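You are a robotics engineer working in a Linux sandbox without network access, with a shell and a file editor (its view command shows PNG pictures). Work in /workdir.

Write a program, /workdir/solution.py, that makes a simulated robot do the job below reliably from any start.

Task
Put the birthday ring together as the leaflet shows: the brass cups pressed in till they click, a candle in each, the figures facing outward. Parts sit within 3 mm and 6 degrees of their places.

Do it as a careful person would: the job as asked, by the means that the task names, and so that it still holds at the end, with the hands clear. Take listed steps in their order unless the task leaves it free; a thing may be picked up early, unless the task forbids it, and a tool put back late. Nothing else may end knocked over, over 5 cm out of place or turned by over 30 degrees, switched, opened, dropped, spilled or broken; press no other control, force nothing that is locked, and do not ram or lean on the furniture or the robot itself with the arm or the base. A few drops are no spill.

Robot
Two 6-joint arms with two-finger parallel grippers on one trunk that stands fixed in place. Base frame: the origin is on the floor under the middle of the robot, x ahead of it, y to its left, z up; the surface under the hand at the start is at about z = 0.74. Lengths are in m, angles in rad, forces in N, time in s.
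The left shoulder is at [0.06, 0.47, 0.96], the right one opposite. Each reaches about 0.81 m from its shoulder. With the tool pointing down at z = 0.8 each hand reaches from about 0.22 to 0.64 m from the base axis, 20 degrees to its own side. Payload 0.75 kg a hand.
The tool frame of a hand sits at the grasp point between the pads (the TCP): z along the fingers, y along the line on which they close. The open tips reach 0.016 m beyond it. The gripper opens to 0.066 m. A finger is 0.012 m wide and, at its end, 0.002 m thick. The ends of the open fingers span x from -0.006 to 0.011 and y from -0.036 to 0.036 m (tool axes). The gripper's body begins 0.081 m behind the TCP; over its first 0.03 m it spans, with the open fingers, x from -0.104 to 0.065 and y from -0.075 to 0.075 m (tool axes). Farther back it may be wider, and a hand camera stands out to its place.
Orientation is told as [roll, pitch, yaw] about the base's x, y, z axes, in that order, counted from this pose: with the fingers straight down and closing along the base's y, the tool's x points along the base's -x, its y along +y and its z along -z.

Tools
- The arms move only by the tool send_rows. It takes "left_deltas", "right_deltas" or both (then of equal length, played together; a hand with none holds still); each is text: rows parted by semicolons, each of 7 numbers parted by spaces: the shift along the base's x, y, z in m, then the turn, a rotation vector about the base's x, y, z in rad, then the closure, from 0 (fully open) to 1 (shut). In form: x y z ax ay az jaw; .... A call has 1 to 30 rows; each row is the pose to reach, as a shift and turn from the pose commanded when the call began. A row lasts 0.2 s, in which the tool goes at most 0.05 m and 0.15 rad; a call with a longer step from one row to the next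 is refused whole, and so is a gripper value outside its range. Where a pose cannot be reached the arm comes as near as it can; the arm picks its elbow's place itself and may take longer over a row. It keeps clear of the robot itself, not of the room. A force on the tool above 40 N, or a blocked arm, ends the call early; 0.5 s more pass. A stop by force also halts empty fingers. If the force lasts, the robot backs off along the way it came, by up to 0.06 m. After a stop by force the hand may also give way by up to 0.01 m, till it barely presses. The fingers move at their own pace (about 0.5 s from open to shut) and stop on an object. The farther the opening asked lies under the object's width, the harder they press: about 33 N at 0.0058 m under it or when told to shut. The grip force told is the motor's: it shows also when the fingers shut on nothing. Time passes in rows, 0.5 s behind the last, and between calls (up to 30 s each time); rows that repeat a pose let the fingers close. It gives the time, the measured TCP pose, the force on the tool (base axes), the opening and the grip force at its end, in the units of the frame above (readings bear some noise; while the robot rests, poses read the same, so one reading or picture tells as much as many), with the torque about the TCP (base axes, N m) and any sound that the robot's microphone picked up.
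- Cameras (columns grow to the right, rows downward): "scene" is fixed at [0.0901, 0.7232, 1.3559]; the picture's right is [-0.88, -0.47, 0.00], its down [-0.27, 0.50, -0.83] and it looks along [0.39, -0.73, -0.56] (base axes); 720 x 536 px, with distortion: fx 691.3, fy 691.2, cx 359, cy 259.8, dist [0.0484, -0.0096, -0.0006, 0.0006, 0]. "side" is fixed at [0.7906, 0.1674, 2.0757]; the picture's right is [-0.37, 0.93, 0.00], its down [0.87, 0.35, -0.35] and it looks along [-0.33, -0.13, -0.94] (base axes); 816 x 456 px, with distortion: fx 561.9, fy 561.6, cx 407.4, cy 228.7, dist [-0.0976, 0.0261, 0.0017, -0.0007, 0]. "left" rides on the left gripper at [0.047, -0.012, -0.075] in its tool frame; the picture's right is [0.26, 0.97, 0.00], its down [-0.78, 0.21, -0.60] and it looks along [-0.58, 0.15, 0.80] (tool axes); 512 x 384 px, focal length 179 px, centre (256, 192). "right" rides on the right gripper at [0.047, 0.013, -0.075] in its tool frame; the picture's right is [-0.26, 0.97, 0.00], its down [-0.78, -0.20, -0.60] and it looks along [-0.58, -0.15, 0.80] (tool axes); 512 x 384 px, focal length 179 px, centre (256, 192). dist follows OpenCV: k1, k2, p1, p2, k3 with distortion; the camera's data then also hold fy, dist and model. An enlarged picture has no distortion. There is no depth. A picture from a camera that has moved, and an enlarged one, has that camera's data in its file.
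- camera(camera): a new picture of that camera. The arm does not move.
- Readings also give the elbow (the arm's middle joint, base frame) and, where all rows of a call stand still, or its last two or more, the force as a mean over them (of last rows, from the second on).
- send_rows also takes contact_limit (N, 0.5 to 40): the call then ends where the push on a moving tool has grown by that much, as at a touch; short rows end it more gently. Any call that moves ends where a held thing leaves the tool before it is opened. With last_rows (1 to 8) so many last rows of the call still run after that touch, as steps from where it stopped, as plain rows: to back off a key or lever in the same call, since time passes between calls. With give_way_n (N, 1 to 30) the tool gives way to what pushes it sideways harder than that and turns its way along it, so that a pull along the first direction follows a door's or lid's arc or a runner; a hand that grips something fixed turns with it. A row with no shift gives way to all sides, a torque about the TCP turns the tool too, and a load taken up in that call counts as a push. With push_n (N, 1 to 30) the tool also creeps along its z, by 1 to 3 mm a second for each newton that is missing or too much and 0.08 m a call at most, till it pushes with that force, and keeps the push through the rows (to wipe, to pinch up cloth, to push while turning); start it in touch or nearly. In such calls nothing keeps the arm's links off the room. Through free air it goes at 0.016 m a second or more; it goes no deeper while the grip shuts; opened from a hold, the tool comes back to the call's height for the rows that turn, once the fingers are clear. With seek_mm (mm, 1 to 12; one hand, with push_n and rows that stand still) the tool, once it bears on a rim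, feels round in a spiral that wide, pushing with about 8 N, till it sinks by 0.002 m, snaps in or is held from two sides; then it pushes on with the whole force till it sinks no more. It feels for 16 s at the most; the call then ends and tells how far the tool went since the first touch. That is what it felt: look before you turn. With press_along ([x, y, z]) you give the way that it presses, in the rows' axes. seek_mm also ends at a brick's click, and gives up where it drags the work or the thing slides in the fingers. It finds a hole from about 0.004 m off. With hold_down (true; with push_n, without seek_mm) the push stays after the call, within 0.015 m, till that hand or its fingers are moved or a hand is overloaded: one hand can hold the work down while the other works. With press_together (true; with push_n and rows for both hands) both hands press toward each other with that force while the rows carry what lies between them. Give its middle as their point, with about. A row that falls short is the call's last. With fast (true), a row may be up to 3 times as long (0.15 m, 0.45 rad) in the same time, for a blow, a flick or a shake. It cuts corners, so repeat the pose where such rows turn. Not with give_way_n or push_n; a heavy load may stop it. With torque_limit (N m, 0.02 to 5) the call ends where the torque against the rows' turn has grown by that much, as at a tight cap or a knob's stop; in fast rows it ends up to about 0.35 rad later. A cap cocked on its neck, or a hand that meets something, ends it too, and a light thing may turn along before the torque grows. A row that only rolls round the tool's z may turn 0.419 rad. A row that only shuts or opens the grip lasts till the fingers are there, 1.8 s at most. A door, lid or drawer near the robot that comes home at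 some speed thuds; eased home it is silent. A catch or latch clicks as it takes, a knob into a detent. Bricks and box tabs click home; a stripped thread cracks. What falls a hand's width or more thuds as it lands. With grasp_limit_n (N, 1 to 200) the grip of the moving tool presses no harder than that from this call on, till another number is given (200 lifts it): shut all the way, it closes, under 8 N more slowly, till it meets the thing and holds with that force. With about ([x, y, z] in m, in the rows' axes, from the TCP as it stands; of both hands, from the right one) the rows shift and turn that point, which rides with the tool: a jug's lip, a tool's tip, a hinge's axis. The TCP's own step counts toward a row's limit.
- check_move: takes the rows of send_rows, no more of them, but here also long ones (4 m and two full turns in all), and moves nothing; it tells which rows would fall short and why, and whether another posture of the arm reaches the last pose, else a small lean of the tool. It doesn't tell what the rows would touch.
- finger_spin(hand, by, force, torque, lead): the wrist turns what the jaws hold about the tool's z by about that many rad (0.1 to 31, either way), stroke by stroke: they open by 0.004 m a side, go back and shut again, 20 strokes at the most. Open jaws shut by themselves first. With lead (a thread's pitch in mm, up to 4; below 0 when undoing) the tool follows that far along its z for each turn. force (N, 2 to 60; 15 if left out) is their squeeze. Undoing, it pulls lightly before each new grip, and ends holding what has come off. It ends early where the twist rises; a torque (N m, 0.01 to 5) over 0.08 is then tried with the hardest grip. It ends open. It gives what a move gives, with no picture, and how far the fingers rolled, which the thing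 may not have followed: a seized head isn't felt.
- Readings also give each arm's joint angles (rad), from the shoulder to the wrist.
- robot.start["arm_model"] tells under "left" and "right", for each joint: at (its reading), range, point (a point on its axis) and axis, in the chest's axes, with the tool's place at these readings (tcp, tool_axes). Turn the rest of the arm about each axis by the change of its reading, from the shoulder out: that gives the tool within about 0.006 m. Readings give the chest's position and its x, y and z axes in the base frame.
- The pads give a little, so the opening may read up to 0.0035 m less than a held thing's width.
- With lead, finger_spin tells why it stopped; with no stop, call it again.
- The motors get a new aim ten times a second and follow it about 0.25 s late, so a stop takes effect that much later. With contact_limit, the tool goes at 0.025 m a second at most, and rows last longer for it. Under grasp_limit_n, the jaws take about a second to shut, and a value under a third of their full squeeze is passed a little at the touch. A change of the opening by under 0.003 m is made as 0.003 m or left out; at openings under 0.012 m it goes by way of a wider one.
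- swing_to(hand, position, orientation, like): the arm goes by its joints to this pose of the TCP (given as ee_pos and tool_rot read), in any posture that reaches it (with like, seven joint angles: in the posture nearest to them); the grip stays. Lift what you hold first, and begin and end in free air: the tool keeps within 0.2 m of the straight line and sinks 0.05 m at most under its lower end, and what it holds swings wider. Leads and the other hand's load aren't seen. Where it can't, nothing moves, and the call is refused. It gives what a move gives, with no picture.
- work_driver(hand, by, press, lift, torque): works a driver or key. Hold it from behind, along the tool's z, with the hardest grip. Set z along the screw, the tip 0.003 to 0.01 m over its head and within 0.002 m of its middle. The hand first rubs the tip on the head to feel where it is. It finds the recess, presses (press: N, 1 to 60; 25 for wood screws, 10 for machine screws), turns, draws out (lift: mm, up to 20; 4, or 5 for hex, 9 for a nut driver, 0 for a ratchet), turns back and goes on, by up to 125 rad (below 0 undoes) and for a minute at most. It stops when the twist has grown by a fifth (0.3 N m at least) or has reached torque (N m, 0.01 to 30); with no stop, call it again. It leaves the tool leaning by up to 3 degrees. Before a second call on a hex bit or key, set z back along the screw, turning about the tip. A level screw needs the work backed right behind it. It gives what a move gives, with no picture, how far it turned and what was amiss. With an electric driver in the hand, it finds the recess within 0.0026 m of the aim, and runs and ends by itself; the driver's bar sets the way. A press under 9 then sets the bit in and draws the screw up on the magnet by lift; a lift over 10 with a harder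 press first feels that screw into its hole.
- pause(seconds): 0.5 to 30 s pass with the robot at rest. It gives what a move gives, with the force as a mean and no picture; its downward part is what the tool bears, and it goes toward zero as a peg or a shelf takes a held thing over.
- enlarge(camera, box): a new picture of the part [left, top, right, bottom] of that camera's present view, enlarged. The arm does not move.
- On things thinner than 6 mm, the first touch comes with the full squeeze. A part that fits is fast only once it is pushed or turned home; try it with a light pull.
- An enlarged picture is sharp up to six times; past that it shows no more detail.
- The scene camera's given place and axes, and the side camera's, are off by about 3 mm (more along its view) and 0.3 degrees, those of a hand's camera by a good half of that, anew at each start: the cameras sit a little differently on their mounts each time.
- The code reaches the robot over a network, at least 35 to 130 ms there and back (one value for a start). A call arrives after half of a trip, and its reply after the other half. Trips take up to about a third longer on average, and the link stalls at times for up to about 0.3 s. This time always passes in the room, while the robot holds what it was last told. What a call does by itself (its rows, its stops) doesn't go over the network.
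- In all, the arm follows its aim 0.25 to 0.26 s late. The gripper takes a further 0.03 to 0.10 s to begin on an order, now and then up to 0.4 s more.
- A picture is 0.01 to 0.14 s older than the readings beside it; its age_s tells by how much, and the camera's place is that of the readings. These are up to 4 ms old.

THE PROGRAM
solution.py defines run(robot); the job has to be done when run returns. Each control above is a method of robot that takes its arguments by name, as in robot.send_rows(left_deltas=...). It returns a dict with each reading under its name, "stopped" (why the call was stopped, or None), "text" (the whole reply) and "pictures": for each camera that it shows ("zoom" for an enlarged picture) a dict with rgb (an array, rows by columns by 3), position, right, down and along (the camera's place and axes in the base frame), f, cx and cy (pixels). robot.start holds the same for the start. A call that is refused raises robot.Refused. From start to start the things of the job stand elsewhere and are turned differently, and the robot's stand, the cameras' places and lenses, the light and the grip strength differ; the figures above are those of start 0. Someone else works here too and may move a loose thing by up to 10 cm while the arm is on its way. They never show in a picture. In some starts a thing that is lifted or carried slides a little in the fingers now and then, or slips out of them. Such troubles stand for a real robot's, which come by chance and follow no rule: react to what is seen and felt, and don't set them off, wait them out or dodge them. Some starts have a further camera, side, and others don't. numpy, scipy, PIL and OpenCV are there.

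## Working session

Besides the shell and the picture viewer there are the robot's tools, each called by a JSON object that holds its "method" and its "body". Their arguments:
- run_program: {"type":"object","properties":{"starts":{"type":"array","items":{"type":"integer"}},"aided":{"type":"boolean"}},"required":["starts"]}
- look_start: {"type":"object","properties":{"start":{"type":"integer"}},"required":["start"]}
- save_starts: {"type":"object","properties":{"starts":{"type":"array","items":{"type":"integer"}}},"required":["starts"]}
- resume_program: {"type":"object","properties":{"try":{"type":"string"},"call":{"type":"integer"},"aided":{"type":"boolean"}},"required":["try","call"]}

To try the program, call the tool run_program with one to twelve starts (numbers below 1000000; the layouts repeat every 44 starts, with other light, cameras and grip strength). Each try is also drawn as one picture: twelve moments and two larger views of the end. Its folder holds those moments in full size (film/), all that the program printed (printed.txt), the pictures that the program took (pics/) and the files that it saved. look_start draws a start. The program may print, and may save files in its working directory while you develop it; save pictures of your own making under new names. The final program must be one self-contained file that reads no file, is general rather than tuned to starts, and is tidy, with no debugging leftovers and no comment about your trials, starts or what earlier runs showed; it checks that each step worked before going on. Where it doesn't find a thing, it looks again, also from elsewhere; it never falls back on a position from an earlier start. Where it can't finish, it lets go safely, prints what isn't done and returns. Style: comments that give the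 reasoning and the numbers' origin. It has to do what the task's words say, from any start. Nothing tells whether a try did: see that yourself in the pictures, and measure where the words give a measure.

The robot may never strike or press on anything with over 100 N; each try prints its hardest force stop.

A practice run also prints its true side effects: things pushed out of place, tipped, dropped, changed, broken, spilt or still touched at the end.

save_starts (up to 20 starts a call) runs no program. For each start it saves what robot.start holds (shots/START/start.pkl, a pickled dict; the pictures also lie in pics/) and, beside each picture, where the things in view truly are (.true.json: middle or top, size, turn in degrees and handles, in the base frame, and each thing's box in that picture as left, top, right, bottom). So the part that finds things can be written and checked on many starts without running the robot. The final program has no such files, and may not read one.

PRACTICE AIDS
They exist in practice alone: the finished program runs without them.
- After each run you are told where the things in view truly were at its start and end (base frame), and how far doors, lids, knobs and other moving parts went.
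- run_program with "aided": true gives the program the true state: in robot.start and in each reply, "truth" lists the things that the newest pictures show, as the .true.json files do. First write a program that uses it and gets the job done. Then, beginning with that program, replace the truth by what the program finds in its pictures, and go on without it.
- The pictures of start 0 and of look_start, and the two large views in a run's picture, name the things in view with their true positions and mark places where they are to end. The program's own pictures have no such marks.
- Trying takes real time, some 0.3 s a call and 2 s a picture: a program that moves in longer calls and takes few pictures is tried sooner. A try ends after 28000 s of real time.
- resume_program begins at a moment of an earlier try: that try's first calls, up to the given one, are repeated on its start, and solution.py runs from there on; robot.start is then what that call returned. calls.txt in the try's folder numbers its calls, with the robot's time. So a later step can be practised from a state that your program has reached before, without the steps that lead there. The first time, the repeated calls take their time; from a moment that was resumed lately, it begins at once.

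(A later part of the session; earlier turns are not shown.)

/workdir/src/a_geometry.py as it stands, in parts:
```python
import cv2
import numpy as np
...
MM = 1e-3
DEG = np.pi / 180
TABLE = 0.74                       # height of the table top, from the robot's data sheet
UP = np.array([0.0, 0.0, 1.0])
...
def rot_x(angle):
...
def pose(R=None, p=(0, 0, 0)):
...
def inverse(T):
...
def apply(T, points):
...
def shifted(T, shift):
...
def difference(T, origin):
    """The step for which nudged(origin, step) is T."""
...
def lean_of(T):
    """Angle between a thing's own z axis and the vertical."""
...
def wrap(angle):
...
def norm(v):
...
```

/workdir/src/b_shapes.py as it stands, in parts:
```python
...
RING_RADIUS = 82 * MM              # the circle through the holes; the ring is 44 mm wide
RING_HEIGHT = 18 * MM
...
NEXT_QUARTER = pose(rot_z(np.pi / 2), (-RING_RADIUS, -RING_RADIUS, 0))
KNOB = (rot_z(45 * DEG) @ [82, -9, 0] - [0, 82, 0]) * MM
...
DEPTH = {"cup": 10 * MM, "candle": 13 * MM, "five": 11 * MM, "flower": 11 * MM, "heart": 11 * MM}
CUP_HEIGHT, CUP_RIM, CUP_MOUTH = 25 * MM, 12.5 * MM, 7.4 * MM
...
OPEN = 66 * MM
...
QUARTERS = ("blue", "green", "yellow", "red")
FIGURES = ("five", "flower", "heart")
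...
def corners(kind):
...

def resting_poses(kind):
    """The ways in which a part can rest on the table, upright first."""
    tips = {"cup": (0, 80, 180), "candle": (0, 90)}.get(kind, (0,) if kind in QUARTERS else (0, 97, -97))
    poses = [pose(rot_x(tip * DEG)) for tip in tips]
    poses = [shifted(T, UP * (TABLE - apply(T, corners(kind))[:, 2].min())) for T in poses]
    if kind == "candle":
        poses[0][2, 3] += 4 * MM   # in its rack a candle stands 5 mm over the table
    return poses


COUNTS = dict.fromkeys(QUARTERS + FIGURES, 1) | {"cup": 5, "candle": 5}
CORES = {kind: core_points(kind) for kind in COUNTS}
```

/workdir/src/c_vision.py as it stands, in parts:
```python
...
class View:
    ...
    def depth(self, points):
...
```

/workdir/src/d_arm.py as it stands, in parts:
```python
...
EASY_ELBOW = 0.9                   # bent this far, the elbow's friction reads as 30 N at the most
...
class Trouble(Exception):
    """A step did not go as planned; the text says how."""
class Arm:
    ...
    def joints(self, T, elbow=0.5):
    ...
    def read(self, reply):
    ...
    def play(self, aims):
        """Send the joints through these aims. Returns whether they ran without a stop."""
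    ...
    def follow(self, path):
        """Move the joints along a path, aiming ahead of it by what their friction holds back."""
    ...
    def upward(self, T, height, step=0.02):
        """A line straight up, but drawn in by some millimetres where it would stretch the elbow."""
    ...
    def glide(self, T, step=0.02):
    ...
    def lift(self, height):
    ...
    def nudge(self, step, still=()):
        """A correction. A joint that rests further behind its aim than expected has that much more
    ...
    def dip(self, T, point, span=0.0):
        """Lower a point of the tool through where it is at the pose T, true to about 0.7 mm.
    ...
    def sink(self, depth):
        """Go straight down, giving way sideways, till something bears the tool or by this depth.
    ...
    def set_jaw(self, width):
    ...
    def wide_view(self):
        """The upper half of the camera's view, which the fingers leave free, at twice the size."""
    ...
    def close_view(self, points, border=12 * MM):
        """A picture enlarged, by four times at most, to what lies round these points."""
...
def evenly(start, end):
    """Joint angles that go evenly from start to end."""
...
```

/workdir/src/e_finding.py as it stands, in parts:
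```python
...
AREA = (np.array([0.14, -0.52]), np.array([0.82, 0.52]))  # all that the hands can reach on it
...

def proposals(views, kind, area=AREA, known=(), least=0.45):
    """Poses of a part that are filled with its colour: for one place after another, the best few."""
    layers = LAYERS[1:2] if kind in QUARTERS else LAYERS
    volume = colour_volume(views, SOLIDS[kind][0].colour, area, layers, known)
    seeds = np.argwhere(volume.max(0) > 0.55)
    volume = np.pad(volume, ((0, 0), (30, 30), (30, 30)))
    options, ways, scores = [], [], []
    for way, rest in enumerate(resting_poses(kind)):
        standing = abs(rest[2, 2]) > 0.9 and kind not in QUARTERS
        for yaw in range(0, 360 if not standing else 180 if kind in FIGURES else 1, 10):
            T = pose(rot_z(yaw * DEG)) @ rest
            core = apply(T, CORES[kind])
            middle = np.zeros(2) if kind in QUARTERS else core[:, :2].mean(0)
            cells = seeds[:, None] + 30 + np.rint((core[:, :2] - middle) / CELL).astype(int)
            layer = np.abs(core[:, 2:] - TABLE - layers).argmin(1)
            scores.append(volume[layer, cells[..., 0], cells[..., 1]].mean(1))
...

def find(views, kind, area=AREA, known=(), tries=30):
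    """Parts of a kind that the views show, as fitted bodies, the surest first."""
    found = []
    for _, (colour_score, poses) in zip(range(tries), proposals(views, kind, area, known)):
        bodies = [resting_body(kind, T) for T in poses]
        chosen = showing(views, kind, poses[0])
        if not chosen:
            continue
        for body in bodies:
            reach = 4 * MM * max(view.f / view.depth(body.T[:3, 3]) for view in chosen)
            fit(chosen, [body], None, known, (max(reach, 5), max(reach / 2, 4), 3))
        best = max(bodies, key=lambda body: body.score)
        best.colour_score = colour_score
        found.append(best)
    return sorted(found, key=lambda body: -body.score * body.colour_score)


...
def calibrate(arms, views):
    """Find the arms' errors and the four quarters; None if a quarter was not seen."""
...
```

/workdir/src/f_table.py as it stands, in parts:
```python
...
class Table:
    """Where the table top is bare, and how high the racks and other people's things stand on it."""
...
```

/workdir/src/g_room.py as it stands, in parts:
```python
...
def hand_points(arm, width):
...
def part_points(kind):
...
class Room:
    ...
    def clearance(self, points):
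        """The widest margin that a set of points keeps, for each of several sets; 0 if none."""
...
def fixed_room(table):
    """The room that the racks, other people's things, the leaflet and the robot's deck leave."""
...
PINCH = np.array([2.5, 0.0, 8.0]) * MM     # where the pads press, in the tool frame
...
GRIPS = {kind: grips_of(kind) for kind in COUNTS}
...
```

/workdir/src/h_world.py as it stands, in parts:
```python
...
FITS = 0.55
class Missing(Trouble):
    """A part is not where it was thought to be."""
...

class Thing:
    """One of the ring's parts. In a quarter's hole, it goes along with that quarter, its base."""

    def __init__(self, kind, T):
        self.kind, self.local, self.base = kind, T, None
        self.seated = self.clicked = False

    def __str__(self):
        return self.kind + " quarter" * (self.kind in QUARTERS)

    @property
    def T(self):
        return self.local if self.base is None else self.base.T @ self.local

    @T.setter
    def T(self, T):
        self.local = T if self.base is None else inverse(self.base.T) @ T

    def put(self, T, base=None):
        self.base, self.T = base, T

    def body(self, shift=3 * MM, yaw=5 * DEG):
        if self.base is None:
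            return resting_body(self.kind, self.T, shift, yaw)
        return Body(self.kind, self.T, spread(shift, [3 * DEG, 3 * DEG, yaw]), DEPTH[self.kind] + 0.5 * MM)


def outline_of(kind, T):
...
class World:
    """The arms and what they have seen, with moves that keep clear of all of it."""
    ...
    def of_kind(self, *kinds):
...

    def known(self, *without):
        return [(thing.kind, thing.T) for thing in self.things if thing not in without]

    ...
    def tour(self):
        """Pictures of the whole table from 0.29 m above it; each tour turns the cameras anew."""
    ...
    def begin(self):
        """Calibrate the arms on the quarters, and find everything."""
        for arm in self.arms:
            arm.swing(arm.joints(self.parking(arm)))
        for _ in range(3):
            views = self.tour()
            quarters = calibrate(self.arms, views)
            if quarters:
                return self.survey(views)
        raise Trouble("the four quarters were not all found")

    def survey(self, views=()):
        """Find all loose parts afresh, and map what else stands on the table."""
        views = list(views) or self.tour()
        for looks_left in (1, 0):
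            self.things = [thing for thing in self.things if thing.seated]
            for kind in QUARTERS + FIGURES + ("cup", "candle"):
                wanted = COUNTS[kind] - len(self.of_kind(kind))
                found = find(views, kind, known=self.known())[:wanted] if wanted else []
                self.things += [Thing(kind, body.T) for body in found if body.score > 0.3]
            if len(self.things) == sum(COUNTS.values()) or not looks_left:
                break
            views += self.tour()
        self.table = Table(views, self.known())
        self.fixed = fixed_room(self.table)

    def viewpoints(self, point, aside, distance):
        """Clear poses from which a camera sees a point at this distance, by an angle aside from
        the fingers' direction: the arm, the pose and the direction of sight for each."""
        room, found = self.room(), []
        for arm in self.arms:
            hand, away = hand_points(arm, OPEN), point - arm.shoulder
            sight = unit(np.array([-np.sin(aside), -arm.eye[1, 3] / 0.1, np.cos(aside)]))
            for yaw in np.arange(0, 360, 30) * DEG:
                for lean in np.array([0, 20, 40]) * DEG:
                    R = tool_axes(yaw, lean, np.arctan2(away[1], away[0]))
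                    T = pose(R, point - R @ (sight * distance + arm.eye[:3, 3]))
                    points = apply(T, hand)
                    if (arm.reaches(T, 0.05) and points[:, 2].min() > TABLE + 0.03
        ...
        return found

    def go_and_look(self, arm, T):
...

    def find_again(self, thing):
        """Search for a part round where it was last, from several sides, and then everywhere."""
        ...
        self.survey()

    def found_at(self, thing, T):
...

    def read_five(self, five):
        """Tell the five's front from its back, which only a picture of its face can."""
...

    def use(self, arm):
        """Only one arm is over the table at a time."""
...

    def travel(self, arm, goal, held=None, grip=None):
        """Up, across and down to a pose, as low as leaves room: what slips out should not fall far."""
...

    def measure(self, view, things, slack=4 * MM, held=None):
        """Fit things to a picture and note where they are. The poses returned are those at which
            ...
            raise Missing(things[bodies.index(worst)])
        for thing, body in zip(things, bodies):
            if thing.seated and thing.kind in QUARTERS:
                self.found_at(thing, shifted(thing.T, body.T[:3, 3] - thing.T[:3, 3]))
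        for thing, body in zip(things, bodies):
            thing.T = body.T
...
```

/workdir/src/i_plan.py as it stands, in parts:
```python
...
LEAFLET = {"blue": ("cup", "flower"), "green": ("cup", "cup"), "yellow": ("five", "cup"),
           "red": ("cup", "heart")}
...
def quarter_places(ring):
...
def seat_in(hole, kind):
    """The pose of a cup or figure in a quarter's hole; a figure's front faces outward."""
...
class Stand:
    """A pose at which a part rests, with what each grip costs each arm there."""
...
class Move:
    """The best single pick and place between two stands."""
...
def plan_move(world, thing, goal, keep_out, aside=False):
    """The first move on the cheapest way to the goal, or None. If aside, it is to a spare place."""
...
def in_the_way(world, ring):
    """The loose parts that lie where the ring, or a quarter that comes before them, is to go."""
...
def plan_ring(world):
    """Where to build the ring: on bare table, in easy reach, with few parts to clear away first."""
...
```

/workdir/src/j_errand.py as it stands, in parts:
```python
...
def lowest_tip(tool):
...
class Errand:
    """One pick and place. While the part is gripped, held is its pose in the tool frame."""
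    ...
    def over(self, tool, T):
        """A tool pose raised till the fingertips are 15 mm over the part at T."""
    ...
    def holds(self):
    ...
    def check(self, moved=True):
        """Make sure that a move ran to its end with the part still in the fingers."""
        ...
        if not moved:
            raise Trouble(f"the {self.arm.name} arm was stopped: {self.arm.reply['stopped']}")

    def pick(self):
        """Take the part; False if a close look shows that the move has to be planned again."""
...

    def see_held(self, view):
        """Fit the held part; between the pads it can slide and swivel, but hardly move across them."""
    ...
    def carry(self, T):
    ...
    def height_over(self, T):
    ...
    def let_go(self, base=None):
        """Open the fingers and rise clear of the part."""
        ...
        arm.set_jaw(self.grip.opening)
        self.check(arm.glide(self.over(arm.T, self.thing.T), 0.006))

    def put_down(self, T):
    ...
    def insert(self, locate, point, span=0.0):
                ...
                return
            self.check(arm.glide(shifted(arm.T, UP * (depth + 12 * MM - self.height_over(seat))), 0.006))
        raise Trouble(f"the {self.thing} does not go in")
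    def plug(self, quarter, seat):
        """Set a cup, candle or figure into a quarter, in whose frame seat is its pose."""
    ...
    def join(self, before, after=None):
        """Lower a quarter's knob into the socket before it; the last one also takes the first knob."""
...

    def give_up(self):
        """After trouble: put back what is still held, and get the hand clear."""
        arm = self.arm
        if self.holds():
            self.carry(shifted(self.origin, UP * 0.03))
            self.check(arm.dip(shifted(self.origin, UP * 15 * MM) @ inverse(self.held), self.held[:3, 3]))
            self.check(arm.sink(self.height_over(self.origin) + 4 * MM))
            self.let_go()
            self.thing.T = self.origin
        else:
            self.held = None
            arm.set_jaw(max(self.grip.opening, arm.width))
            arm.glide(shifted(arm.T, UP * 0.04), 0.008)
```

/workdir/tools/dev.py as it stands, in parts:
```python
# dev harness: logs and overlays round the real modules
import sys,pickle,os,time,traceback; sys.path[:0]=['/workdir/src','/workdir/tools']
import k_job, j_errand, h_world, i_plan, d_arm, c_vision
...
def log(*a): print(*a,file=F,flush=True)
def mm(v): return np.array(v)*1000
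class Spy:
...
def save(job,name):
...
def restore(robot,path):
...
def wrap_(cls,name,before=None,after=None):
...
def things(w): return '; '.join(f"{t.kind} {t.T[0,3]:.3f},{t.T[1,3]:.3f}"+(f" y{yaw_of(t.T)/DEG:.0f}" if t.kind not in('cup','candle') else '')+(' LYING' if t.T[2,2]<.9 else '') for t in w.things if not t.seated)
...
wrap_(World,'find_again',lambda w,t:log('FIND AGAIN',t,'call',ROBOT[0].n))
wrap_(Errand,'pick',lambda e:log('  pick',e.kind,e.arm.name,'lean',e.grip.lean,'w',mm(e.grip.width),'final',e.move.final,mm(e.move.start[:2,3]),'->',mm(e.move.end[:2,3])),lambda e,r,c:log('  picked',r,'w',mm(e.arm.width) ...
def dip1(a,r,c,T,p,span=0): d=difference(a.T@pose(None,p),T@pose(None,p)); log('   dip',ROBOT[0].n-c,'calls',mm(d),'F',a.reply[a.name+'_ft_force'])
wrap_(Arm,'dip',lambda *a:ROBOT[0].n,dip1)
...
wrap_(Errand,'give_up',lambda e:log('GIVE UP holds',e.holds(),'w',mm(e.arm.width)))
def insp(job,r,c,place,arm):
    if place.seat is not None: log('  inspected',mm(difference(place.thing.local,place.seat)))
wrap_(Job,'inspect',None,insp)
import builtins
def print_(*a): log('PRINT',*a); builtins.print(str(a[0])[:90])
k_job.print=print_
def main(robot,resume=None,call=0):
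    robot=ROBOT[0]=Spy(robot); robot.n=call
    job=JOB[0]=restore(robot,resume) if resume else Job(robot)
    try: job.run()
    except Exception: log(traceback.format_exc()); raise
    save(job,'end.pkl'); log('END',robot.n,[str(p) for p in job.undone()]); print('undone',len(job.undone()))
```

```bash
cd /workdir; cat > /tmp/sub.py <<'E'
def sub(path, old, new):
    s=open(path).read()
    assert s.count(old)==1, (path, s.count(old), old[:70])
    open(path,'w').write(s.replace(old,new))
def between(path, start, end, new):
    s=open(path).read()
    assert s.count(start)==1, (path, s.count(start), start[:70])
    a=s.index(start); b=s.index(end,a+1) if end else len(s)
    open(path,'w').write(s[:a]+new+s[b:])
E
cp /tmp/sub.py tools/sub.py; python - <<'E'
import sys; sys.path[:0]=['/workdir/tools']
from sub import *
between('src/b_shapes.py','def resting_poses(kind):','COUNTS =','''def resting_poses(kind, on_ring=False):
    """The ways in which a part can rest on the table, upright first, or also on and in the ring."""
    tips = {"cup": (0, 80, 180), "candle": (0, 90)}.get(kind, (0,) if kind in QUARTERS else (0, 97, -97))
    poses = [pose(rot_x(tip * DEG)) for tip in tips]
    poses = [shifted(T, UP * (TABLE - apply(T, corners(kind))[:, 2].min())) for T in poses]
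    if on_ring and kind not in QUARTERS:
        seat = RING_HEIGHT - DEPTH[kind] + (CUP_HEIGHT - DEPTH["cup"]) * (kind == "candle")
        poses += [shifted(T, UP * RING_HEIGHT) for T in poses] + [shifted(poses[0], UP * seat)]
    if kind == "candle":
        poses[0][2, 3] += 5 * MM   # in its rack a candle stands on 5 mm of wood
    return poses


''')
sub('src/e_finding.py','def proposals(views, kind, area=AREA, known=(), least=0.45):','def proposals(views, kind, area=AREA, known=(), on_ring=False, least=0.45):')
sub('src/e_finding.py','enumerate(resting_poses(kind)):','enumerate(resting_poses(kind, on_ring)):')
sub('src/e_finding.py','def find(views, kind, area=AREA, known=(), tries=30):','def find(views, kind, area=AREA, known=(), on_ring=False):')
sub('src/e_finding.py','zip(range(tries), proposals(views, kind, area, known)):','zip(range(30), proposals(views, kind, area, known, on_ring)):')

between('src/h_world.py','    def survey(self, views=()):','    def viewpoints(','''    def survey(self, views=()):
        """Find the ring and all loose parts afresh, and map what else stands on the table."""
        views = list(views) or self.tour()
        for looks_left in (1, 0):
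            self.things = [thing for thing in self.things if thing.seated]
            for quarter in self.ring:
                self.spot(quarter, views)
            for kind in QUARTERS + FIGURES + ("cup", "candle"):
                wanted = COUNTS[kind] - len(self.of_kind(kind))
                found = find(views, kind, AREA, self.known(), bool(self.ring))[:wanted] if wanted else []
                self.things += [Thing(kind, body.T) for body in found if body.score > 0.3]
            if len(self.things) == sum(COUNTS.values()) or not looks_left:
                break
            views += self.tour()
        self.table = Table(views, self.known())
        self.fixed = fixed_room(self.table)

    def spot(self, thing, views, area=AREA):
        """Note where some views show a part, if they show it."""
        found = find(views, thing.kind, area, self.known(thing), on_ring=True)
        if not found or found[0].score < FITS:
            return False
        thing.put(found[0].T)
        return True

''')
between('src/h_world.py','    def find_again(self, thing):','    def read_five(','''    def look_round(self, centre):
        """Up to six pictures of a spot on the table, each from as different a side as can be."""
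        options, sights = self.viewpoints(np.r_[centre[:2], TABLE], 14 * DEG, 0.27), [-UP]
        for _ in range(min(len(options), 6)):
            arm, T, sight = max(options, key=lambda option: norm(option[2] - sights).min()
                                + 0.15 * (option[0] is self.working))
            sights.append(sight)
            self.go_and_look(arm, T)
            yield arm.wide_view()

    def find_again(self, thing):
        """Search for a part round where it was last, and then everywhere. If it is one of the
        joined quarters, the others will have moved with it."""
        lost = self.ring if thing in self.ring else [thing]
        thing.seated = thing in self.ring
        centre, views = np.mean([part.T[:2, 3] for part in lost], 0), []
        area = (np.maximum(centre - 0.2, AREA[0]), np.minimum(centre + 0.2, AREA[1]))
        for view in self.look_round(centre):
            views.append(view)
            if len(views) % 3 == 0 and all([self.spot(part, views, area) for part in lost]):
                return
        self.survey()

''')
sub('src/h_world.py','''    def known(self, *without):''','''    @property
    def ring(self):
        return [quarter for quarter in self.of_kind(*QUARTERS) if quarter.seated]

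    def known(self, *without):''')
between('src/h_world.py','    def travel(self','    def measure(','''    def route(self, arm, goal, held, grip):
        """Up, across and down to a pose, as low as leaves room: what slips out should not fall far."""
        room, start = self.room(held), arm.T
        points = hand_points(arm, max(arm.width, OPEN * (1 - arm.jaw)))
        if held is not None:
            points = np.vstack([points, apply(grip, part_points(held.kind))])
        for rise in (0, 0.01, 0.02, 0.035, 0.05, 0.07, 0.09, 0.12, 0.16, 0.22):
            level = min(start[2, 3], goal[2, 3]) + rise
            up, down = ([arm.joints(T)] + arm.upward(T, level - T[2, 3]) * int(level > T[2, 3])
                        for T in (start, goal))
            across = evenly(up[-1], down[-1])
            checked = np.linspace(up[-1], down[-1], 3 * len(across) + 1)
            swept = apply(np.array([arm.tool(q) for q in checked]), points)
            if swept[..., 2].min() > TABLE + 10 * MM and room.clearance(swept).min() >= 12 * MM:
                break
        return up[1:] + across + down[-2::-1]

    def travel(self, arm, goal, held=None, grip=None):
        for _ in range(4):
            if arm.follow(self.route(arm, goal, held, grip)):
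                return
            # Only with the elbow stretched can its friction alone have stopped the move.
            if arm.q[2] > EASY_ELBOW or "force" not in arm.stop:
                break
        raise Stuck(f"the {arm.name} arm was stopped on its way: {arm.stop}")

''')
sub('src/h_world.py','''        for thing, body in zip(things, bodies):
            if thing.seated and thing.kind in QUARTERS:
                self.found_at(thing, shifted(thing.T, body.T[:3, 3] - thing.T[:3, 3]))
''','''        if things[0] in self.ring:
            # Joined quarters move together.
            shift = bodies[0].T[:3, 3] - things[0].T[:3, 3]
            for quarter in self.ring:
                quarter.T = shifted(quarter.T, shift)
''')
sub('src/h_world.py','''class Thing:
''','''class Stuck(Trouble):
    """There is no way on with what is known of the table."""


class Thing:
''')
sub('src/h_world.py','''            views = self.tour()
            quarters = calibrate(self.arms, views)
            if quarters:
''','''            views = self.tour()
            if calibrate(self.arms, views):
''')

between('src/j_errand.py','    def pick(self):','    def see_held(','''    def approach(self):
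        """Look at the part from close above; False if the move has to be planned again."""
        arm, thing, planned = self.arm, self.thing, self.move.start
        self.world.use(arm)
        thing.T, arm.jaw = planned, 1 - self.grip.opening / OPEN
        self.world.travel(arm, self.over(planned @ self.grip.T, planned))
        self.origin, = self.world.measure(arm.close_view(outline_of(self.kind, planned)), [thing], 5 * MM)
        off = difference(thing.T, planned)
        return norm(off[:2]) < 4 * MM and norm(off[3:]) < 8 * DEG

    def pick(self):
        arm, thing, tool = self.arm, self.thing, self.origin @ self.grip.T
        self.check(arm.glide(tool, 0.008))
        for _ in range(2):
            # Sideways the fingers centre the part; along their width and length they do not.
            if norm(((arm.T[:3, 3] - tool[:3, 3]) @ tool[:3, :3]) * [1, 0.7, 1]) > 2.2 * MM:
                step = arm.joints(tool) - arm.q
                self.check(arm.nudge(step * (np.abs(step) > [0.001, 0.001, 0.002, 0.01, 0.008, 0.02])))
        if norm(arm.T[:3, 3] - tool[:3, 3]) > 5 * MM:
            raise Missing(thing, "cannot be reached by the fingers")
        pinch = apply(inverse(arm.T) @ tool, PINCH)
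        arm.set_jaw(0)
        self.held = shifted(inverse(self.grip.T), (pinch - PINCH) * [1, 0, 1])
        self.check()
        self.check(arm.lift(0.03))
        self.see_held(arm.close_view(outline_of(self.kind, thing.T)))

''')
sub('src/j_errand.py',"was stopped: {self.arm.reply['stopped']}","was stopped: {self.arm.stop}")
sub('src/j_errand.py',"        self.check(arm.glide(self.over(arm.T, self.thing.T), 0.006))","        self.check(arm.lift(self.over(arm.T, self.thing.T)[2, 3] - arm.T[2, 3]))")
sub('src/j_errand.py',"self.check(arm.glide(shifted(arm.T, UP * (depth + 12 * MM - self.height_over(seat))), 0.006))","self.check(arm.lift(max(depth + 12 * MM - self.height_over(seat), 5 * MM)))")
between('src/j_errand.py','    def give_up(self):',None,'''    def give_up(self):
        """After trouble: put back what is still held, and get the hand clear."""
        arm = self.arm
        if self.holds():
            self.carry(shifted(self.origin, UP * 0.03))
            self.check(arm.dip(shifted(self.origin, UP * 15 * MM) @ inverse(self.held), self.held[:3, 3]))
            self.check(arm.sink(self.height_over(self.origin) + 4 * MM))
            self.let_go()
            self.thing.T = self.origin
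        else:
            self.held = None
            arm.set_jaw(max(self.grip.opening, arm.width))
            arm.lift(0.04)

    def abandon(self):
        """Set down what is held wherever the hand is."""
        if self.holds():
            self.arm.sink(outline_of(self.kind, self.arm.T @ self.held)[:, 2].min() - TABLE + 4 * MM)
        self.held = None
        self.give_up()
''')
E
cat > src/k_job.py <<'E'
from j_errand import *


# ---------------------------------------------------------------- the job

PATIENCE = 30                      # for one place: each move counts one, and three if it fails


class Place:
    """A place in the ring: the part that goes there, and its seat in the frame of the quarter that
    holds it. A place can be filled only after the one that it needs."""

    def __init__(self, kind, quarter=None, seat=None, needs=None):
        self.kind, self.quarter, self.seat, self.needs = kind, quarter, seat, needs or quarter
        self.thing, self.effort = None, 0

    def __str__(self):
        if self.kind in QUARTERS:
            return f"the {self.kind} quarter"
        return f"a {self.kind} in the {self.quarter.kind} quarter"

    @property
    def filled(self):
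        return self.thing is not None and self.thing.seated

    @property
    def done(self):
        return self.filled and (self.kind != "cup" or self.thing.clicked)

    def misfit(self, T, under):
        """How far a part at T is shifted and turned from its seat, with the quarter at under."""
        foot = pose(None, KNOB * (self.kind in QUARTERS))
        off = difference(T @ foot, under @ self.seat @ foot)
        yaw = {"cup": 0, "candle": 0, "flower": wrap(2 * off[5]) / 2, "heart": wrap(2 * off[5]) / 2}
        return norm(off[:3]), max(lean_of(T), abs(yaw.get(self.kind, off[5])))


def leaflet_places():
    """All places, in the order of the leaflet's steps."""
    quarters = [Place("blue")]
    for kind in QUARTERS[1:]:
        quarters.append(Place(kind, quarters[-1], NEXT_QUARTER))
    holes = [Place(kind, quarter, seat_in(hole, kind)) for quarter in quarters
             for hole, kind in enumerate(LEAFLET[quarter.kind])]
    cups = [hole for hole in holes if hole.kind == "cup"]
    candles = [Place("candle", cup.quarter, shifted(cup.seat, UP * (CUP_HEIGHT - DEPTH["candle"])), cup)
               for cup in cups]
    return quarters + cups + candles + [hole for kind in FIGURES for hole in holes if hole.kind == kind]


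class Job:
    """Does whichever of the leaflet's steps comes first among those that are not done."""

    def __init__(self, robot):
        self.world, self.places = World(robot), leaflet_places()
        self.site = self.errand = None
        self.force = 20.0          # what the last cup took

    def undone(self):
        return [place for place in self.places if not place.done]

    @property
    def ring(self):
        """The pose of the ring's centre: where its first quarter lies, or else as planned."""
        blue = self.places[0]
        return blue.thing.T @ pose(None, (0, -RING_RADIUS, 0)) if blue.filled else self.site

    def goal(self, place):
        if place.quarter is None:
            return quarter_places(self.ring)[0]
        return (place.quarter.thing.T if place.quarter.filled else self.goal(place.quarter)) @ place.seat

    def keep_out(self):
        return np.array([[*self.ring[:2, 3], 0.115, TABLE]])

    def set_aside(self, thing):
        goal = next(self.goal(place) for place in self.places if place.kind == thing.kind and not place.filled)
        move = plan_move(self.world, thing, goal, self.keep_out(), aside=True)
        if move is None:
            return False
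        errand = self.errand = Errand(self.world, thing, move)
        if errand.approach():
            errand.pick()
            errand.put_down(move.end)
        return True

    def unblock(self, thing, goal):
        """Move the loose part away that keeps the hands from a thing or from its goal."""
        world = self.world
        others = [other for other in world.things if not other.seated and other is not thing and other.kind != "candle"]
        for T in (thing.T, goal):
            others.sort(key=lambda other: norm(other.T[:2, 3] - T[:2, 3]))
            if np.isinf(Stand(world, thing.kind, T, world.room(thing)).costs.min()):
                for count in range(1, 4):
                    if np.isfinite(Stand(world, thing.kind, T, world.room(thing, *others[:count])).costs.min()):
                        if any(self.set_aside(other) for other in others[:count][::-1]):
                            return
        raise Stuck(f"no hand can bring the {thing} to its place")

    def step(self, place):
        """One pick and place toward filling a place."""
        world = self.world
        if place.filled:
            return self.press(place)
        if place.kind in QUARTERS and any(self.set_aside(thing) for thing in in_the_way(world, self.ring)):
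            return
        goal = self.goal(place)
        loose = sorted((thing for thing in world.of_kind(place.kind) if not thing.seated),
                       key=lambda thing: norm(thing.T[:2, 3] - goal[:2, 3]))
        if not loose:
            raise Stuck(f"no {place.kind} is to be seen")
        if place.kind == "five":
            world.read_five(loose[0])
        for thing in loose:
            move = plan_move(world, thing, goal, self.keep_out())
            if move is not None:
                break
        else:
            return self.unblock(loose[0], goal)
        errand = self.errand = Errand(world, thing, move)
        if not errand.approach():
            return
        # A part that has dropped into its seat is left there.
        if norm(thing.T[:3, 3] - goal[:3, 3]) < 6 * MM and self.accept(place, thing, errand.arm):
            return
        errand.pick()
        errand.arm.clicked = False
        if not move.final or place.quarter is None:
            errand.put_down(move.end)
        elif place.kind in QUARTERS:
            errand.join(place.quarter.thing, self.places[0].thing if place.kind == QUARTERS[-1] else None)
        else:
            errand.plug(place.quarter.thing, place.seat)
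        thing.clicked = errand.arm.clicked
        if move.final and not self.accept(place, thing, errand.arm):
            raise Trouble(f"the {thing} does not sit right")

    def sits(self, place, thing, view):
        """Whether a picture shows a part in its seat. The joints and holes have half a millimetre
        of play, so a part that is not in lies far off; 4.5 mm covers the picture's error in depth."""
        under, T = self.world.measure(view, [place.quarter.thing, thing], 3 * MM)
        shift, angle = place.misfit(T, under)
        return shift < (3 if place.kind in QUARTERS else 4.5) * MM and (angle < 4.5 * DEG or place.kind == "cup")

    def accept(self, place, thing, arm):
        """Count a place as filled if a close picture shows the part in it."""
        if place.quarter is not None:
            if not self.sits(place, thing, arm.close_view(outline_of(thing.kind, thing.T), 0.025)):
                return False
            if place.kind not in QUARTERS:
                thing.put(self.goal(place), place.quarter.thing)
        place.thing, thing.seated = thing, True
        return True

    def press(self, place):
        """Press a cup home by its rim with both fingertips, harder each time till it clicks."""
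        world, cup = self.world, place.thing
        stand = Stand(world, "cup", cup.T, world.room(cup))
        stand.costs += [(grip.lean / 8) ** 2 for grip in GRIPS["cup"]]      # a leaning wrist gives way
        if np.isinf(stand.costs.min()):
            return self.unblock(cup, cup.T)
        move = Move(world, stand, stand, True)
        arm, tool = move.arm, move.start @ move.grip.T
        tip = lowest_tip(tool)
        world.use(arm)
        arm.jaw = 1 - 18 * MM / OPEN

        def on_rim(T, height):
            return shifted(tool, apply(T, UP * (CUP_HEIGHT + height)) - apply(tool, tip))

        for force in np.arange(self.force, 46, 6):
            world.travel(arm, on_rim(cup.T, 0.018))
            T, = world.measure(arm.close_view(outline_of("cup", cup.T), 0.03), [cup.base])
            arm.clicked = False
            if arm.dip(on_rim(T @ place.seat, 2 * MM), tip):
                arm.press(tip, force)
            arm.lift(0.018)
            if arm.clicked:
                cup.clicked, self.force = True, force
                return
        place.effort += PATIENCE // 3
        raise Trouble("a cup does not click home")

    def look_over(self):
        """See that nothing has come loose; each part has to show in its seat from one side at least.
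        Cups that have clicked are fast."""
        doubtful = [place for place in self.places[1:] if place.filled and place.kind != "cup"]
        for view in self.world.look_round(self.ring[:2, 3]) if doubtful else ():
            for place in list(doubtful):
                with contextlib.suppress(Missing):
                    if self.sits(place, place.thing, view):
                        doubtful.remove(place)
            if not doubtful:
                return
        if doubtful:
            raise Missing(doubtful[0].thing, "is not to be seen in its place")

    def review(self):
        """After a search: which of the quarters still lie joined, and on a site that will do."""
        ring = self.world.ring
        if len(ring) == 1 and norm(difference(self.ring, self.site) * [1, 1, 0, 0, 0, 0.1]) > 12 * MM:
            ring[0].seated = False
        for place in self.places[1:4]:
            if place.filled:
                shift, angle = place.misfit(place.thing.T, place.quarter.thing.T)
                place.thing.seated = place.quarter.filled and shift < 6 * MM and angle < 6 * DEG

    def recover(self, trouble):
        """Get the hand clear, and look for what is not where it was thought to be."""
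        troubles = [trouble]
        for _ in range(3):
            try:
                if self.errand:
                    self.errand.give_up()
                self.errand = None
                for thing in {trouble.thing for trouble in troubles if isinstance(trouble, Missing)}:
                    if thing in self.world.things:
                        self.world.find_again(thing)
                if any(isinstance(trouble, Stuck) for trouble in troubles):
                    self.world.survey()
                return self.review()
            except Trouble as again:
                troubles.append(again)
        raise troubles[-1]

    def attempt(self, action, *arguments):
        """Whether an action went through; if not, all is made ready for another go."""
        self.errand = None
        try:
            action(*arguments)
            return True
        except Trouble as trouble:
            print(f"Looking again, since {trouble}.")
            self.recover(trouble)
            return False

    def next_place(self):
        return next((place for place in self.undone() if place.effort < PATIENCE
                     and (place.needs is None or place.needs.filled)), None)

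    def prepare(self):
        self.world.begin()
        for _ in range(2):
            self.site = plan_ring(self.world)
            if self.site is not None:
                return
            self.world.survey()
        raise Trouble("there is no room for the ring")

    def build(self):
        for _ in range(3):
            while place := self.next_place():
                place.effort += 1 if self.attempt(self.step, place) else 3
            if self.attempt(self.look_over):
                return
        raise Trouble("the ring does not pass the last look")

    def withdraw(self):
        if self.errand and self.errand.held is not None:
            self.errand.abandon()
        with contextlib.suppress(Trouble):
            self.world.use(None)


def run(robot):
    job = Job(robot)
    try:
        job.prepare()
        job.build()
    except (Trouble, robot.Refused) as trouble:
        print(f"Giving up, since {trouble}.")
    job.withdraw()
    for place in job.undone():
        print(f"Not done: {place}{', which has not clicked' * place.filled}.")
E
sed -i 's/^import cv2$/import contextlib\n\nimport cv2/' src/a_geometry.py
python - <<'E'
import sys; sys.path[:0]=['/workdir/tools']
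from sub import *
p='tools/dev.py'
between(p,"wrap_(Errand,'pick'","def dip1",'''wrap_(Errand,'approach',lambda e:log('  pick',e.kind,e.arm.name,'lean',e.grip.lean,'w',mm(e.grip.width),'final',e.move.final,mm(e.move.start[:2,3]),'->',mm(e.move.end[:2,3]),'elbow %.2f %.2f'%tuple(e.arm.joints(T@e.grip.T)[2] for T in (e.move.start,e.move.end)),'LYING'*int(e.move.start[2,2]<.9)),lambda e,r,c:r or log('  replan'))
wrap_(Errand,'pick',None,lambda e,r,c:log('  picked w',mm(e.arm.width).round(1),'held off',mm(difference(e.held,inverse(e.grip.T)))))
''')
between(p,"def insp(","import builtins",'''wrap_(Place,'misfit',None,lambda p,r,c,*a:log('  misfit',p,'%.1f mm %.1f deg'%(r[0]*1000,r[1]/DEG)))
wrap_(Job,'look_over',lambda j:(save(j,f'j{ROBOT[0].n}.pkl'),log('LOOK OVER call',ROBOT[0].n)))
''')
between(p,"def main(",None,'''def main(robot,resume=None,call=0):
    robot=ROBOT[0]=Spy(robot); robot.n=call; t0=time.process_time()
    job=JOB[0]=restore(robot,resume) if resume else Job(robot)
    try:
        if not resume: job.prepare()
        job.build()
    except Trouble as t: print_('GIVING UP '+str(t))
    except Exception: log(traceback.format_exc()); print('CRASH')
    job.withdraw()
    save(job,'end.pkl'); log('END',robot.n,'t',robot.t,'cpu',round(time.process_time()-t0),[str(p) for p in job.undone()]); print('undone',len(job.undone()))
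''')
sub(p,"builtins.print(str(a[0])[:90])","None")
E
cat > solution.py <<'E'
import sys; sys.path[:0]=['/workdir/tools']
import dev
def run(robot): dev.main(robot)
E
cd /tmp && python -c "
import sys; sys.path[:0]=['/workdir/tools']
import dev; print([str(p) for p in dev.leaflet_places()])"
```

```text
['the blue quarter', 'the green quarter', 'the yellow quarter', 'the red quarter', 'a cup in the blue quarter', 'a cup in the green quarter', 'a cup in the green quarter', 'a cup in the yellow quarter', 'a cup in the red quarter', 'a candle in the blue quarter', 'a candle in the green quarter', 'a candle in the green quarter', 'a candle in the yellow quarter', 'a candle in the red quarter', 'a five in the yellow quarter', 'a flower in the blue quarter', 'a heart in the red quarter']
```

{"method": "run_program", "body": {"starts": [0,1,2,3,4,5]}}

```text
start 0: the program ran to its end; ended at 1282 s after 781 calls; force stops 3, the hardest at 50 N; side effects: none; picture: runs/026_start0/film.png
truly, at the start (base frame, m): ring quarter middle [0.537, 0.026, 0.749], turned -174.0 degrees; ring quarter middle [0.508, 0.255, 0.749], turned -63.0 degrees; ring quarter middle [0.338, -0.029, 0.749], turned 105.0 degrees; ring quarter middle [0.32, 0.249, 0.749], turned 37.0 degrees; birthday candle middle [0.562, -0.109, 0.785], turned 180.0 degrees; birthday candle middle [0.562, -0.148, 0.785], turned 180.0 degrees; birthday candle middle [0.562, -0.187, 0.785], turned 180.0 degrees; birthday candle middle [0.562, -0.226, 0.785], turned 180.0 degrees; birthday candle middle [0.562, -0.265, 0.785], turned 180.0 degrees; heart figure middle [0.348, -0.146, 0.764], turned 26.0 degrees; flower figure middle [0.517, -0.357, 0.768], turned 3.0 degrees;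 five figure middle [0.476, -0.051, 0.771], turned -64.0 degrees; brass candle cup middle [0.44, 0.129, 0.752], turned 69.0 degrees; brass candle cup middle [0.364, 0.139, 0.752], turned -6.0 degrees; brass candle cup middle [0.271, -0.258, 0.752], turned 144.0 degrees; brass candle cup middle [0.371, -0.336, 0.752], turned -170.0 degrees
truly, at the end (base frame, m): ring quarter middle [0.366, -0.075, 0.749], turned -180.0 degrees; ring quarter middle [0.44, -0.001, 0.749], turned -89.0 degrees; ring quarter middle [0.365, 0.072, 0.749], turned 0.0 degrees; ring quarter middle [0.292, -0.001, 0.749], turned 90.0 degrees; birthday candle middle [0.335, -0.078, 0.798], turned -141.0 degrees; birthday candle middle [0.443, -0.033, 0.798], turned 133.0 degrees; birthday candle middle [0.442, 0.03, 0.798], turned -85.0 degrees; birthday candle middle [0.334, 0.075, 0.798], turned 150.0 degrees; birthday candle middle [0.289, 0.03, 0.798], turned -143.0 degrees; heart figure middle [0.289, -0.033, 0.771], turned -68.0 degrees; flower figure middle [0.398, -0.078, 0.775], turned 23.0 degrees; five figure middle [0.397, 0.075, 0.778], turned 157.0 degrees; brass candle cup middle [0.443, -0.033, 0.761], turned -57.0 degrees; brass candle cup middle [0.442, 0.03, 0.761], turned -29.0 degrees; brass candle cup middle [0.289, 0.03, 0.761], turned 166.0 degrees; brass candle cup middle [0.334, 0.075, 0.761], turned 17.0 degrees
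undone 0

start 1: the program ran to its end; ended at 777 s after 513 calls; force stops 0; side effects: none; picture: runs/026_start1/film.png
truly, at the start (base frame, m): ring quarter middle [0.323, 0.025, 0.749], turned 86.0 degrees; ring quarter middle [0.508, 0.037, 0.749], turned -90.0 degrees; ring quarter middle [0.325, 0.204, 0.749], turned -84.0 degrees; ring quarter middle [0.52, 0.188, 0.749], turned -169.0 degrees; birthday candle middle [0.575, -0.204, 0.785], turned 180.0 degrees; birthday candle middle [0.575, -0.243, 0.785], turned 180.0 degrees; birthday candle middle [0.575, -0.282, 0.785], turned 180.0 degrees; birthday candle middle [0.575, -0.321, 0.785], turned 180.0 degrees; birthday candle middle [0.575, -0.36, 0.785], turned 180.0 degrees; heart figure middle [0.364, -0.174, 0.764], turned 70.0 degrees; flower figure middle [0.348, -0.241, 0.768], turned 80.0 degrees; five figure middle [0.386, -0.116, 0.771], turned 49.0 degrees; brass candle cup middle [0.255, -0.01, 0.752], turned 93.0 degrees; brass candle cup middle [0.505, -0.137, 0.752], turned -15.0 degrees; brass candle cup middle [0.444, 0.007, 0.752], turned -172.0 degrees; brass candle cup middle [0.717, -0.355, 0.752], turned 82.0 degrees
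truly, at the end (base frame, m): ring quarter middle [0.397, -0.152, 0.749], turned -150.0 degrees; ring quarter middle [0.423, -0.051, 0.749], turned -59.0 degrees; ring quarter middle [0.322, -0.025, 0.749], turned 30.0 degrees; ring quarter middle [0.296, -0.125, 0.749], turned 121.0 degrees; birthday candle middle [0.372, -0.17, 0.798], turned -45.0 degrees; birthday candle middle [0.442, -0.077, 0.798], turned 141.0 degrees; birthday candle middle [0.41, -0.022, 0.798], turned 162.0 degrees; birthday candle middle [0.294, -0.038, 0.798], turned 155.0 degrees; birthday candle middle [0.278, -0.099, 0.798], turned -141.0 degrees; heart figure middle [0.31, -0.153, 0.771], turned -36.0 degrees; flower figure middle [0.426, -0.138, 0.775], turned 52.0 degrees; five figure middle [0.348, -0.007, 0.778], turned -171.0 degrees; brass candle cup middle [0.409, -0.023, 0.761], turned 8.0 degrees; brass candle cup middle [0.371, -0.17, 0.761], turned -12.0 degrees; brass candle cup middle [0.442, -0.077, 0.761], turned 111.0 degrees; brass candle cup middle [0.278, -0.099, 0.761], turned -55.0 degrees
undone 0

start 2: the program ran to its end; ended at 1175 s after 822 calls; force stops 0; side effects: none; picture: runs/026_start2/film.png
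truly, at the start (base frame, m): ring quarter middle [0.488, 0.066, 0.749], turned 72.0 degrees; ring quarter middle [0.489, 0.255, 0.749], turned -99.0 degrees; ring quarter middle [0.261, 0.211, 0.749], turned -95.0 degrees; ring quarter middle [0.356, 0.298, 0.749], turned 87.0 degrees; birthday candle middle [0.513, -0.056, 0.785], turned 171.0 degrees; birthday candle middle [0.506, -0.095, 0.785], turned 171.0 degrees; birthday candle middle [0.5, -0.133, 0.785], turned 171.0 degrees; birthday candle middle [0.494, -0.172, 0.785], turned 171.0 degrees; birthday candle middle [0.488, -0.21, 0.785], turned 171.0 degrees; heart figure middle [0.233, -0.234, 0.764], turned 130.0 degrees; flower figure middle [0.3, 0.083, 0.768], turned 138.0 degrees; five figure middle [0.253, -0.061, 0.771], turned 129.0 degrees; brass candle cup middle [0.39, 0.141, 0.752], turned -30.0 degrees; brass candle cup middle [0.399, -0.017, 0.752], turned 20.0 degrees; brass candle cup middle [0.29, -0.236, 0.752], turned -57.0 degrees; brass candle cup middle [0.332, -0.102, 0.752], turned -81.0 degrees
truly, at the end (base frame, m): ring quarter middle [0.276, -0.028, 0.749], turned 148.0 degrees; ring quarter middle [0.376, -0.003, 0.749], turned -120.0 degrees; ring quarter middle [0.351, 0.1, 0.749], turned -32.0 degrees; ring quarter middle [0.25, 0.075, 0.749], turned 60.0 degrees; birthday candle middle [0.248, -0.013, 0.798], turned 167.0 degrees; birthday candle middle [0.362, -0.032, 0.798], turned 152.0 degrees; birthday candle middle [0.394, 0.023, 0.798], turned 148.0 degrees; birthday candle middle [0.325, 0.119, 0.798], turned -104.0 degrees; birthday candle middle [0.264, 0.103, 0.798], turned -154.0 degrees; heart figure middle [0.232, 0.049, 0.771], turned 83.0 degrees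; flower figure middle [0.301, -0.047, 0.775], turned 171.0 degrees; five figure middle [0.379, 0.085, 0.778], turned 125.0 degrees; brass candle cup middle [0.394, 0.024, 0.761], turned 137.0 degrees; brass candle cup middle [0.363, -0.031, 0.761], turned 30.0 degrees; brass candle cup middle [0.264, 0.103, 0.761], turned 176.0 degrees; brass candle cup middle [0.248, -0.014, 0.761], turned -105.0 degrees
undone 0

start 3: the program ran to its end; ended at 4303 s after 2558 calls; force stops 1, the hardest at 50 N; side effects: wj quarter green on the floor; wj candle on the floor; wj candle on the floor; wj cup on the floor; wj cup on the floor; picture: runs/026_start3/film.png
truly, at the start (base frame, m): ring quarter middle [0.523, -0.04, 0.749], turned 91.0 degrees; ring quarter middle [0.323, 0.094, 0.749], turned 120.0 degrees; ring quarter middle [0.39, -0.089, 0.749], turned 54.0 degrees; ring quarter middle [0.492, 0.131, 0.749], turned -54.0 degrees; birthday candle middle [0.574, -0.225, 0.785], turned -177.0 degrees; birthday candle middle [0.576, -0.264, 0.785], turned -177.0 degrees; birthday candle middle [0.578, -0.303, 0.785], turned -177.0 degrees; birthday candle middle [0.581, -0.342, 0.785], turned -177.0 degrees; birthday candle middle [0.583, -0.381, 0.785], turned -177.0 degrees; heart figure middle [0.564, -0.44, 0.764], turned 157.0 degrees; flower figure middle [0.316, -0.369, 0.768], turned 140.0 degrees; five figure middle [0.415, -0.277, 0.771], turned -6.0 degrees; brass candle cup middle [0.286, -0.096, 0.752], turned -163.0 degrees; brass candle cup middle [0.377, -0.329, 0.752], turned -102.0 degrees; brass candle cup middle [0.52, -0.373, 0.752], turned -84.0 degrees; brass candle cup middle [0.318, -0.244, 0.752], turned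 51.0 degrees
truly, at the end (base frame, m): ring quarter middle [0.358, 0.017, 0.749], turned 0.0 degrees; ring quarter middle [0.904, -0.285, 0.009], turned 179.0 degrees; ring quarter middle [0.359, -0.273, 0.749], turned -135.0 degrees; ring quarter middle [0.494, -0.154, 0.749], turned -135.0 degrees; birthday candle middle [0.39, 0.02, 0.798], turned 159.0 degrees; birthday candle middle [-0.076, -2.005, 0.006], turned -98.0 degrees; birthday candle middle [1.043, -0.171, 0.006], turned -172.0 degrees; birthday candle middle [0.383, -0.252, 0.798], turned 178.0 degrees; birthday candle middle [0.474, -0.177, 0.798], turned 170.0 degrees; heart figure middle [0.566, -0.439, 0.764], turned 157.0 degrees; flower figure middle [0.327, 0.02, 0.775], turned 26.0 degrees; five figure middle [0.339, -0.297, 0.778], turned 21.0 degrees; brass candle cup middle [0.39, 0.02, 0.761], turned -75.0 degrees; brass candle cup middle [0.383, -0.252, 0.761], turned -50.0 degrees; brass candle cup middle [0.474, -0.178, 0.761], turned -101.0 degrees; brass candle cup middle [0.935, -0.288, 0.021], turned 165.0 degrees
undone 6

start 4: the program ran to its end; ended at 1513 s after 1017 calls; force stops 0; side effects: none; picture: runs/026_start4/film.png
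truly, at the start (base frame, m): ring quarter middle [0.568, -0.118, 0.749], turned 86.0 degrees; ring quarter middle [0.463, 0.205, 0.749], turned -173.0 degrees; ring quarter middle [0.31, 0.024, 0.749], turned -99.0 degrees; ring quarter middle [0.503, 0.055, 0.749], turned 155.0 degrees; birthday candle middle [0.575, -0.254, 0.785], turned 180.0 degrees; birthday candle middle [0.575, -0.293, 0.785], turned 180.0 degrees; birthday candle middle [0.575, -0.332, 0.785], turned 180.0 degrees; birthday candle middle [0.575, -0.371, 0.785], turned 180.0 degrees; birthday candle middle [0.575, -0.41, 0.785], turned 180.0 degrees; heart figure middle [0.512, -0.411, 0.764], turned 19.0 degrees; flower figure middle [0.457, -0.09, 0.768], turned -27.0 degrees; five figure middle [0.524, -0.361, 0.771], turned 95.0 degrees; brass candle cup middle [0.289, -0.133, 0.752], turned -4.0 degrees; brass candle cup middle [0.363, -0.189, 0.752], turned 135.0 degrees; brass candle cup middle [0.355, -0.286, 0.752], turned 19.0 degrees; brass candle cup middle [0.487, -0.188, 0.752], turned 144.0 degrees
truly, at the end (base frame, m): ring quarter middle [0.399, -0.081, 0.749], turned -150.0 degrees; ring quarter middle [0.424, 0.02, 0.749], turned -59.0 degrees; ring quarter middle [0.323, 0.046, 0.749], turned 31.0 degrees; ring quarter middle [0.298, -0.054, 0.749], turned 121.0 degrees; birthday candle middle [0.28, -0.028, 0.798], turned -143.0 degrees; birthday candle middle [0.373, -0.099, 0.798], turned 142.0 degrees; birthday candle middle [0.443, -0.006, 0.798], turned -69.0 degrees; birthday candle middle [0.411, 0.049, 0.798], turned -82.0 degrees; birthday candle middle [0.295, 0.033, 0.798], turned -66.0 degrees; heart figure middle [0.312, -0.082, 0.771], turned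 144.0 degrees; flower figure middle [0.427, -0.067, 0.775], turned 51.0 degrees; five figure middle [0.349, 0.065, 0.778], turned -172.0 degrees; brass candle cup middle [0.372, -0.099, 0.761], turned -13.0 degrees; brass candle cup middle [0.41, 0.048, 0.761], turned -97.0 degrees; brass candle cup middle [0.28, -0.028, 0.761], turned 55.0 degrees; brass candle cup middle [0.443, -0.006, 0.761], turned 59.0 degrees
undone 0

start 5: the program ran to its end; ended at 3736 s after 2206 calls; force stops 0; side effects: none; picture: runs/026_start5/film.png
truly, at the start (base frame, m): ring quarter middle [0.539, 0.066, 0.749], turned -88.0 degrees; ring quarter middle [0.55, 0.373, 0.749], turned -177.0 degrees; ring quarter middle [0.339, 0.066, 0.749], turned 6.0 degrees; ring quarter middle [0.386, 0.228, 0.749], turned -114.0 degrees; birthday candle middle [0.544, -0.059, 0.785], turned -166.0 degrees; birthday candle middle [0.553, -0.097, 0.785], turned -166.0 degrees; birthday candle middle [0.562, -0.135, 0.785], turned -166.0 degrees; birthday candle middle [0.572, -0.173, 0.785], turned -166.0 degrees; birthday candle middle [0.581, -0.211, 0.785], turned -166.0 degrees; heart figure middle [0.314, -0.225, 0.764], turned -34.0 degrees; flower figure middle [0.538, 0.212, 0.768], turned 70.0 degrees; five figure middle [0.656, -0.218, 0.771], turned 66.0 degrees; brass candle cup middle [0.33, -0.139, 0.752], turned 41.0 degrees; brass candle cup middle [0.283, 0.158, 0.752], turned 93.0 degrees; brass candle cup middle [0.399, -0.069, 0.752], turned 8.0 degrees; brass candle cup middle [0.272, -0.108, 0.752], turned -110.0 degrees
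truly, at the end (base frame, m): ring quarter middle [0.29, 0.054, 0.749], turned 81.0 degrees; ring quarter middle [0.353, -0.034, 0.759], turned 170.0 degrees; ring quarter middle [0.44, 0.035, 0.749], turned -97.0 degrees; ring quarter middle [0.375, 0.117, 0.749], turned -7.0 degrees; birthday candle middle [0.292, 0.085, 0.798], turned -103.0 degrees; birthday candle middle [0.318, -0.051, 0.803], turned 9.0 degrees; birthday candle middle [0.381, -0.062, 0.804], turned -67.0 degrees; birthday candle middle [0.446, 0.066, 0.798], turned -90.0 degrees; birthday candle middle [0.407, 0.116, 0.798], turned 74.0 degrees; heart figure middle [0.314, -0.225, 0.764], turned -34.0 degrees; flower figure middle [0.538, 0.212, 0.768], turned 70.0 degrees; five figure middle [0.656, -0.218, 0.771], turned 66.0 degrees; brass candle cup middle [0.383, -0.046, 0.77], turned 28.0 degrees; brass candle cup middle [0.292, 0.085, 0.761], turned 80.0 degrees; brass candle cup middle [0.446, 0.066, 0.761], turned -173.0 degrees; brass candle cup middle [0.321, -0.035, 0.769], turned -117.0 degrees
undone 10
```

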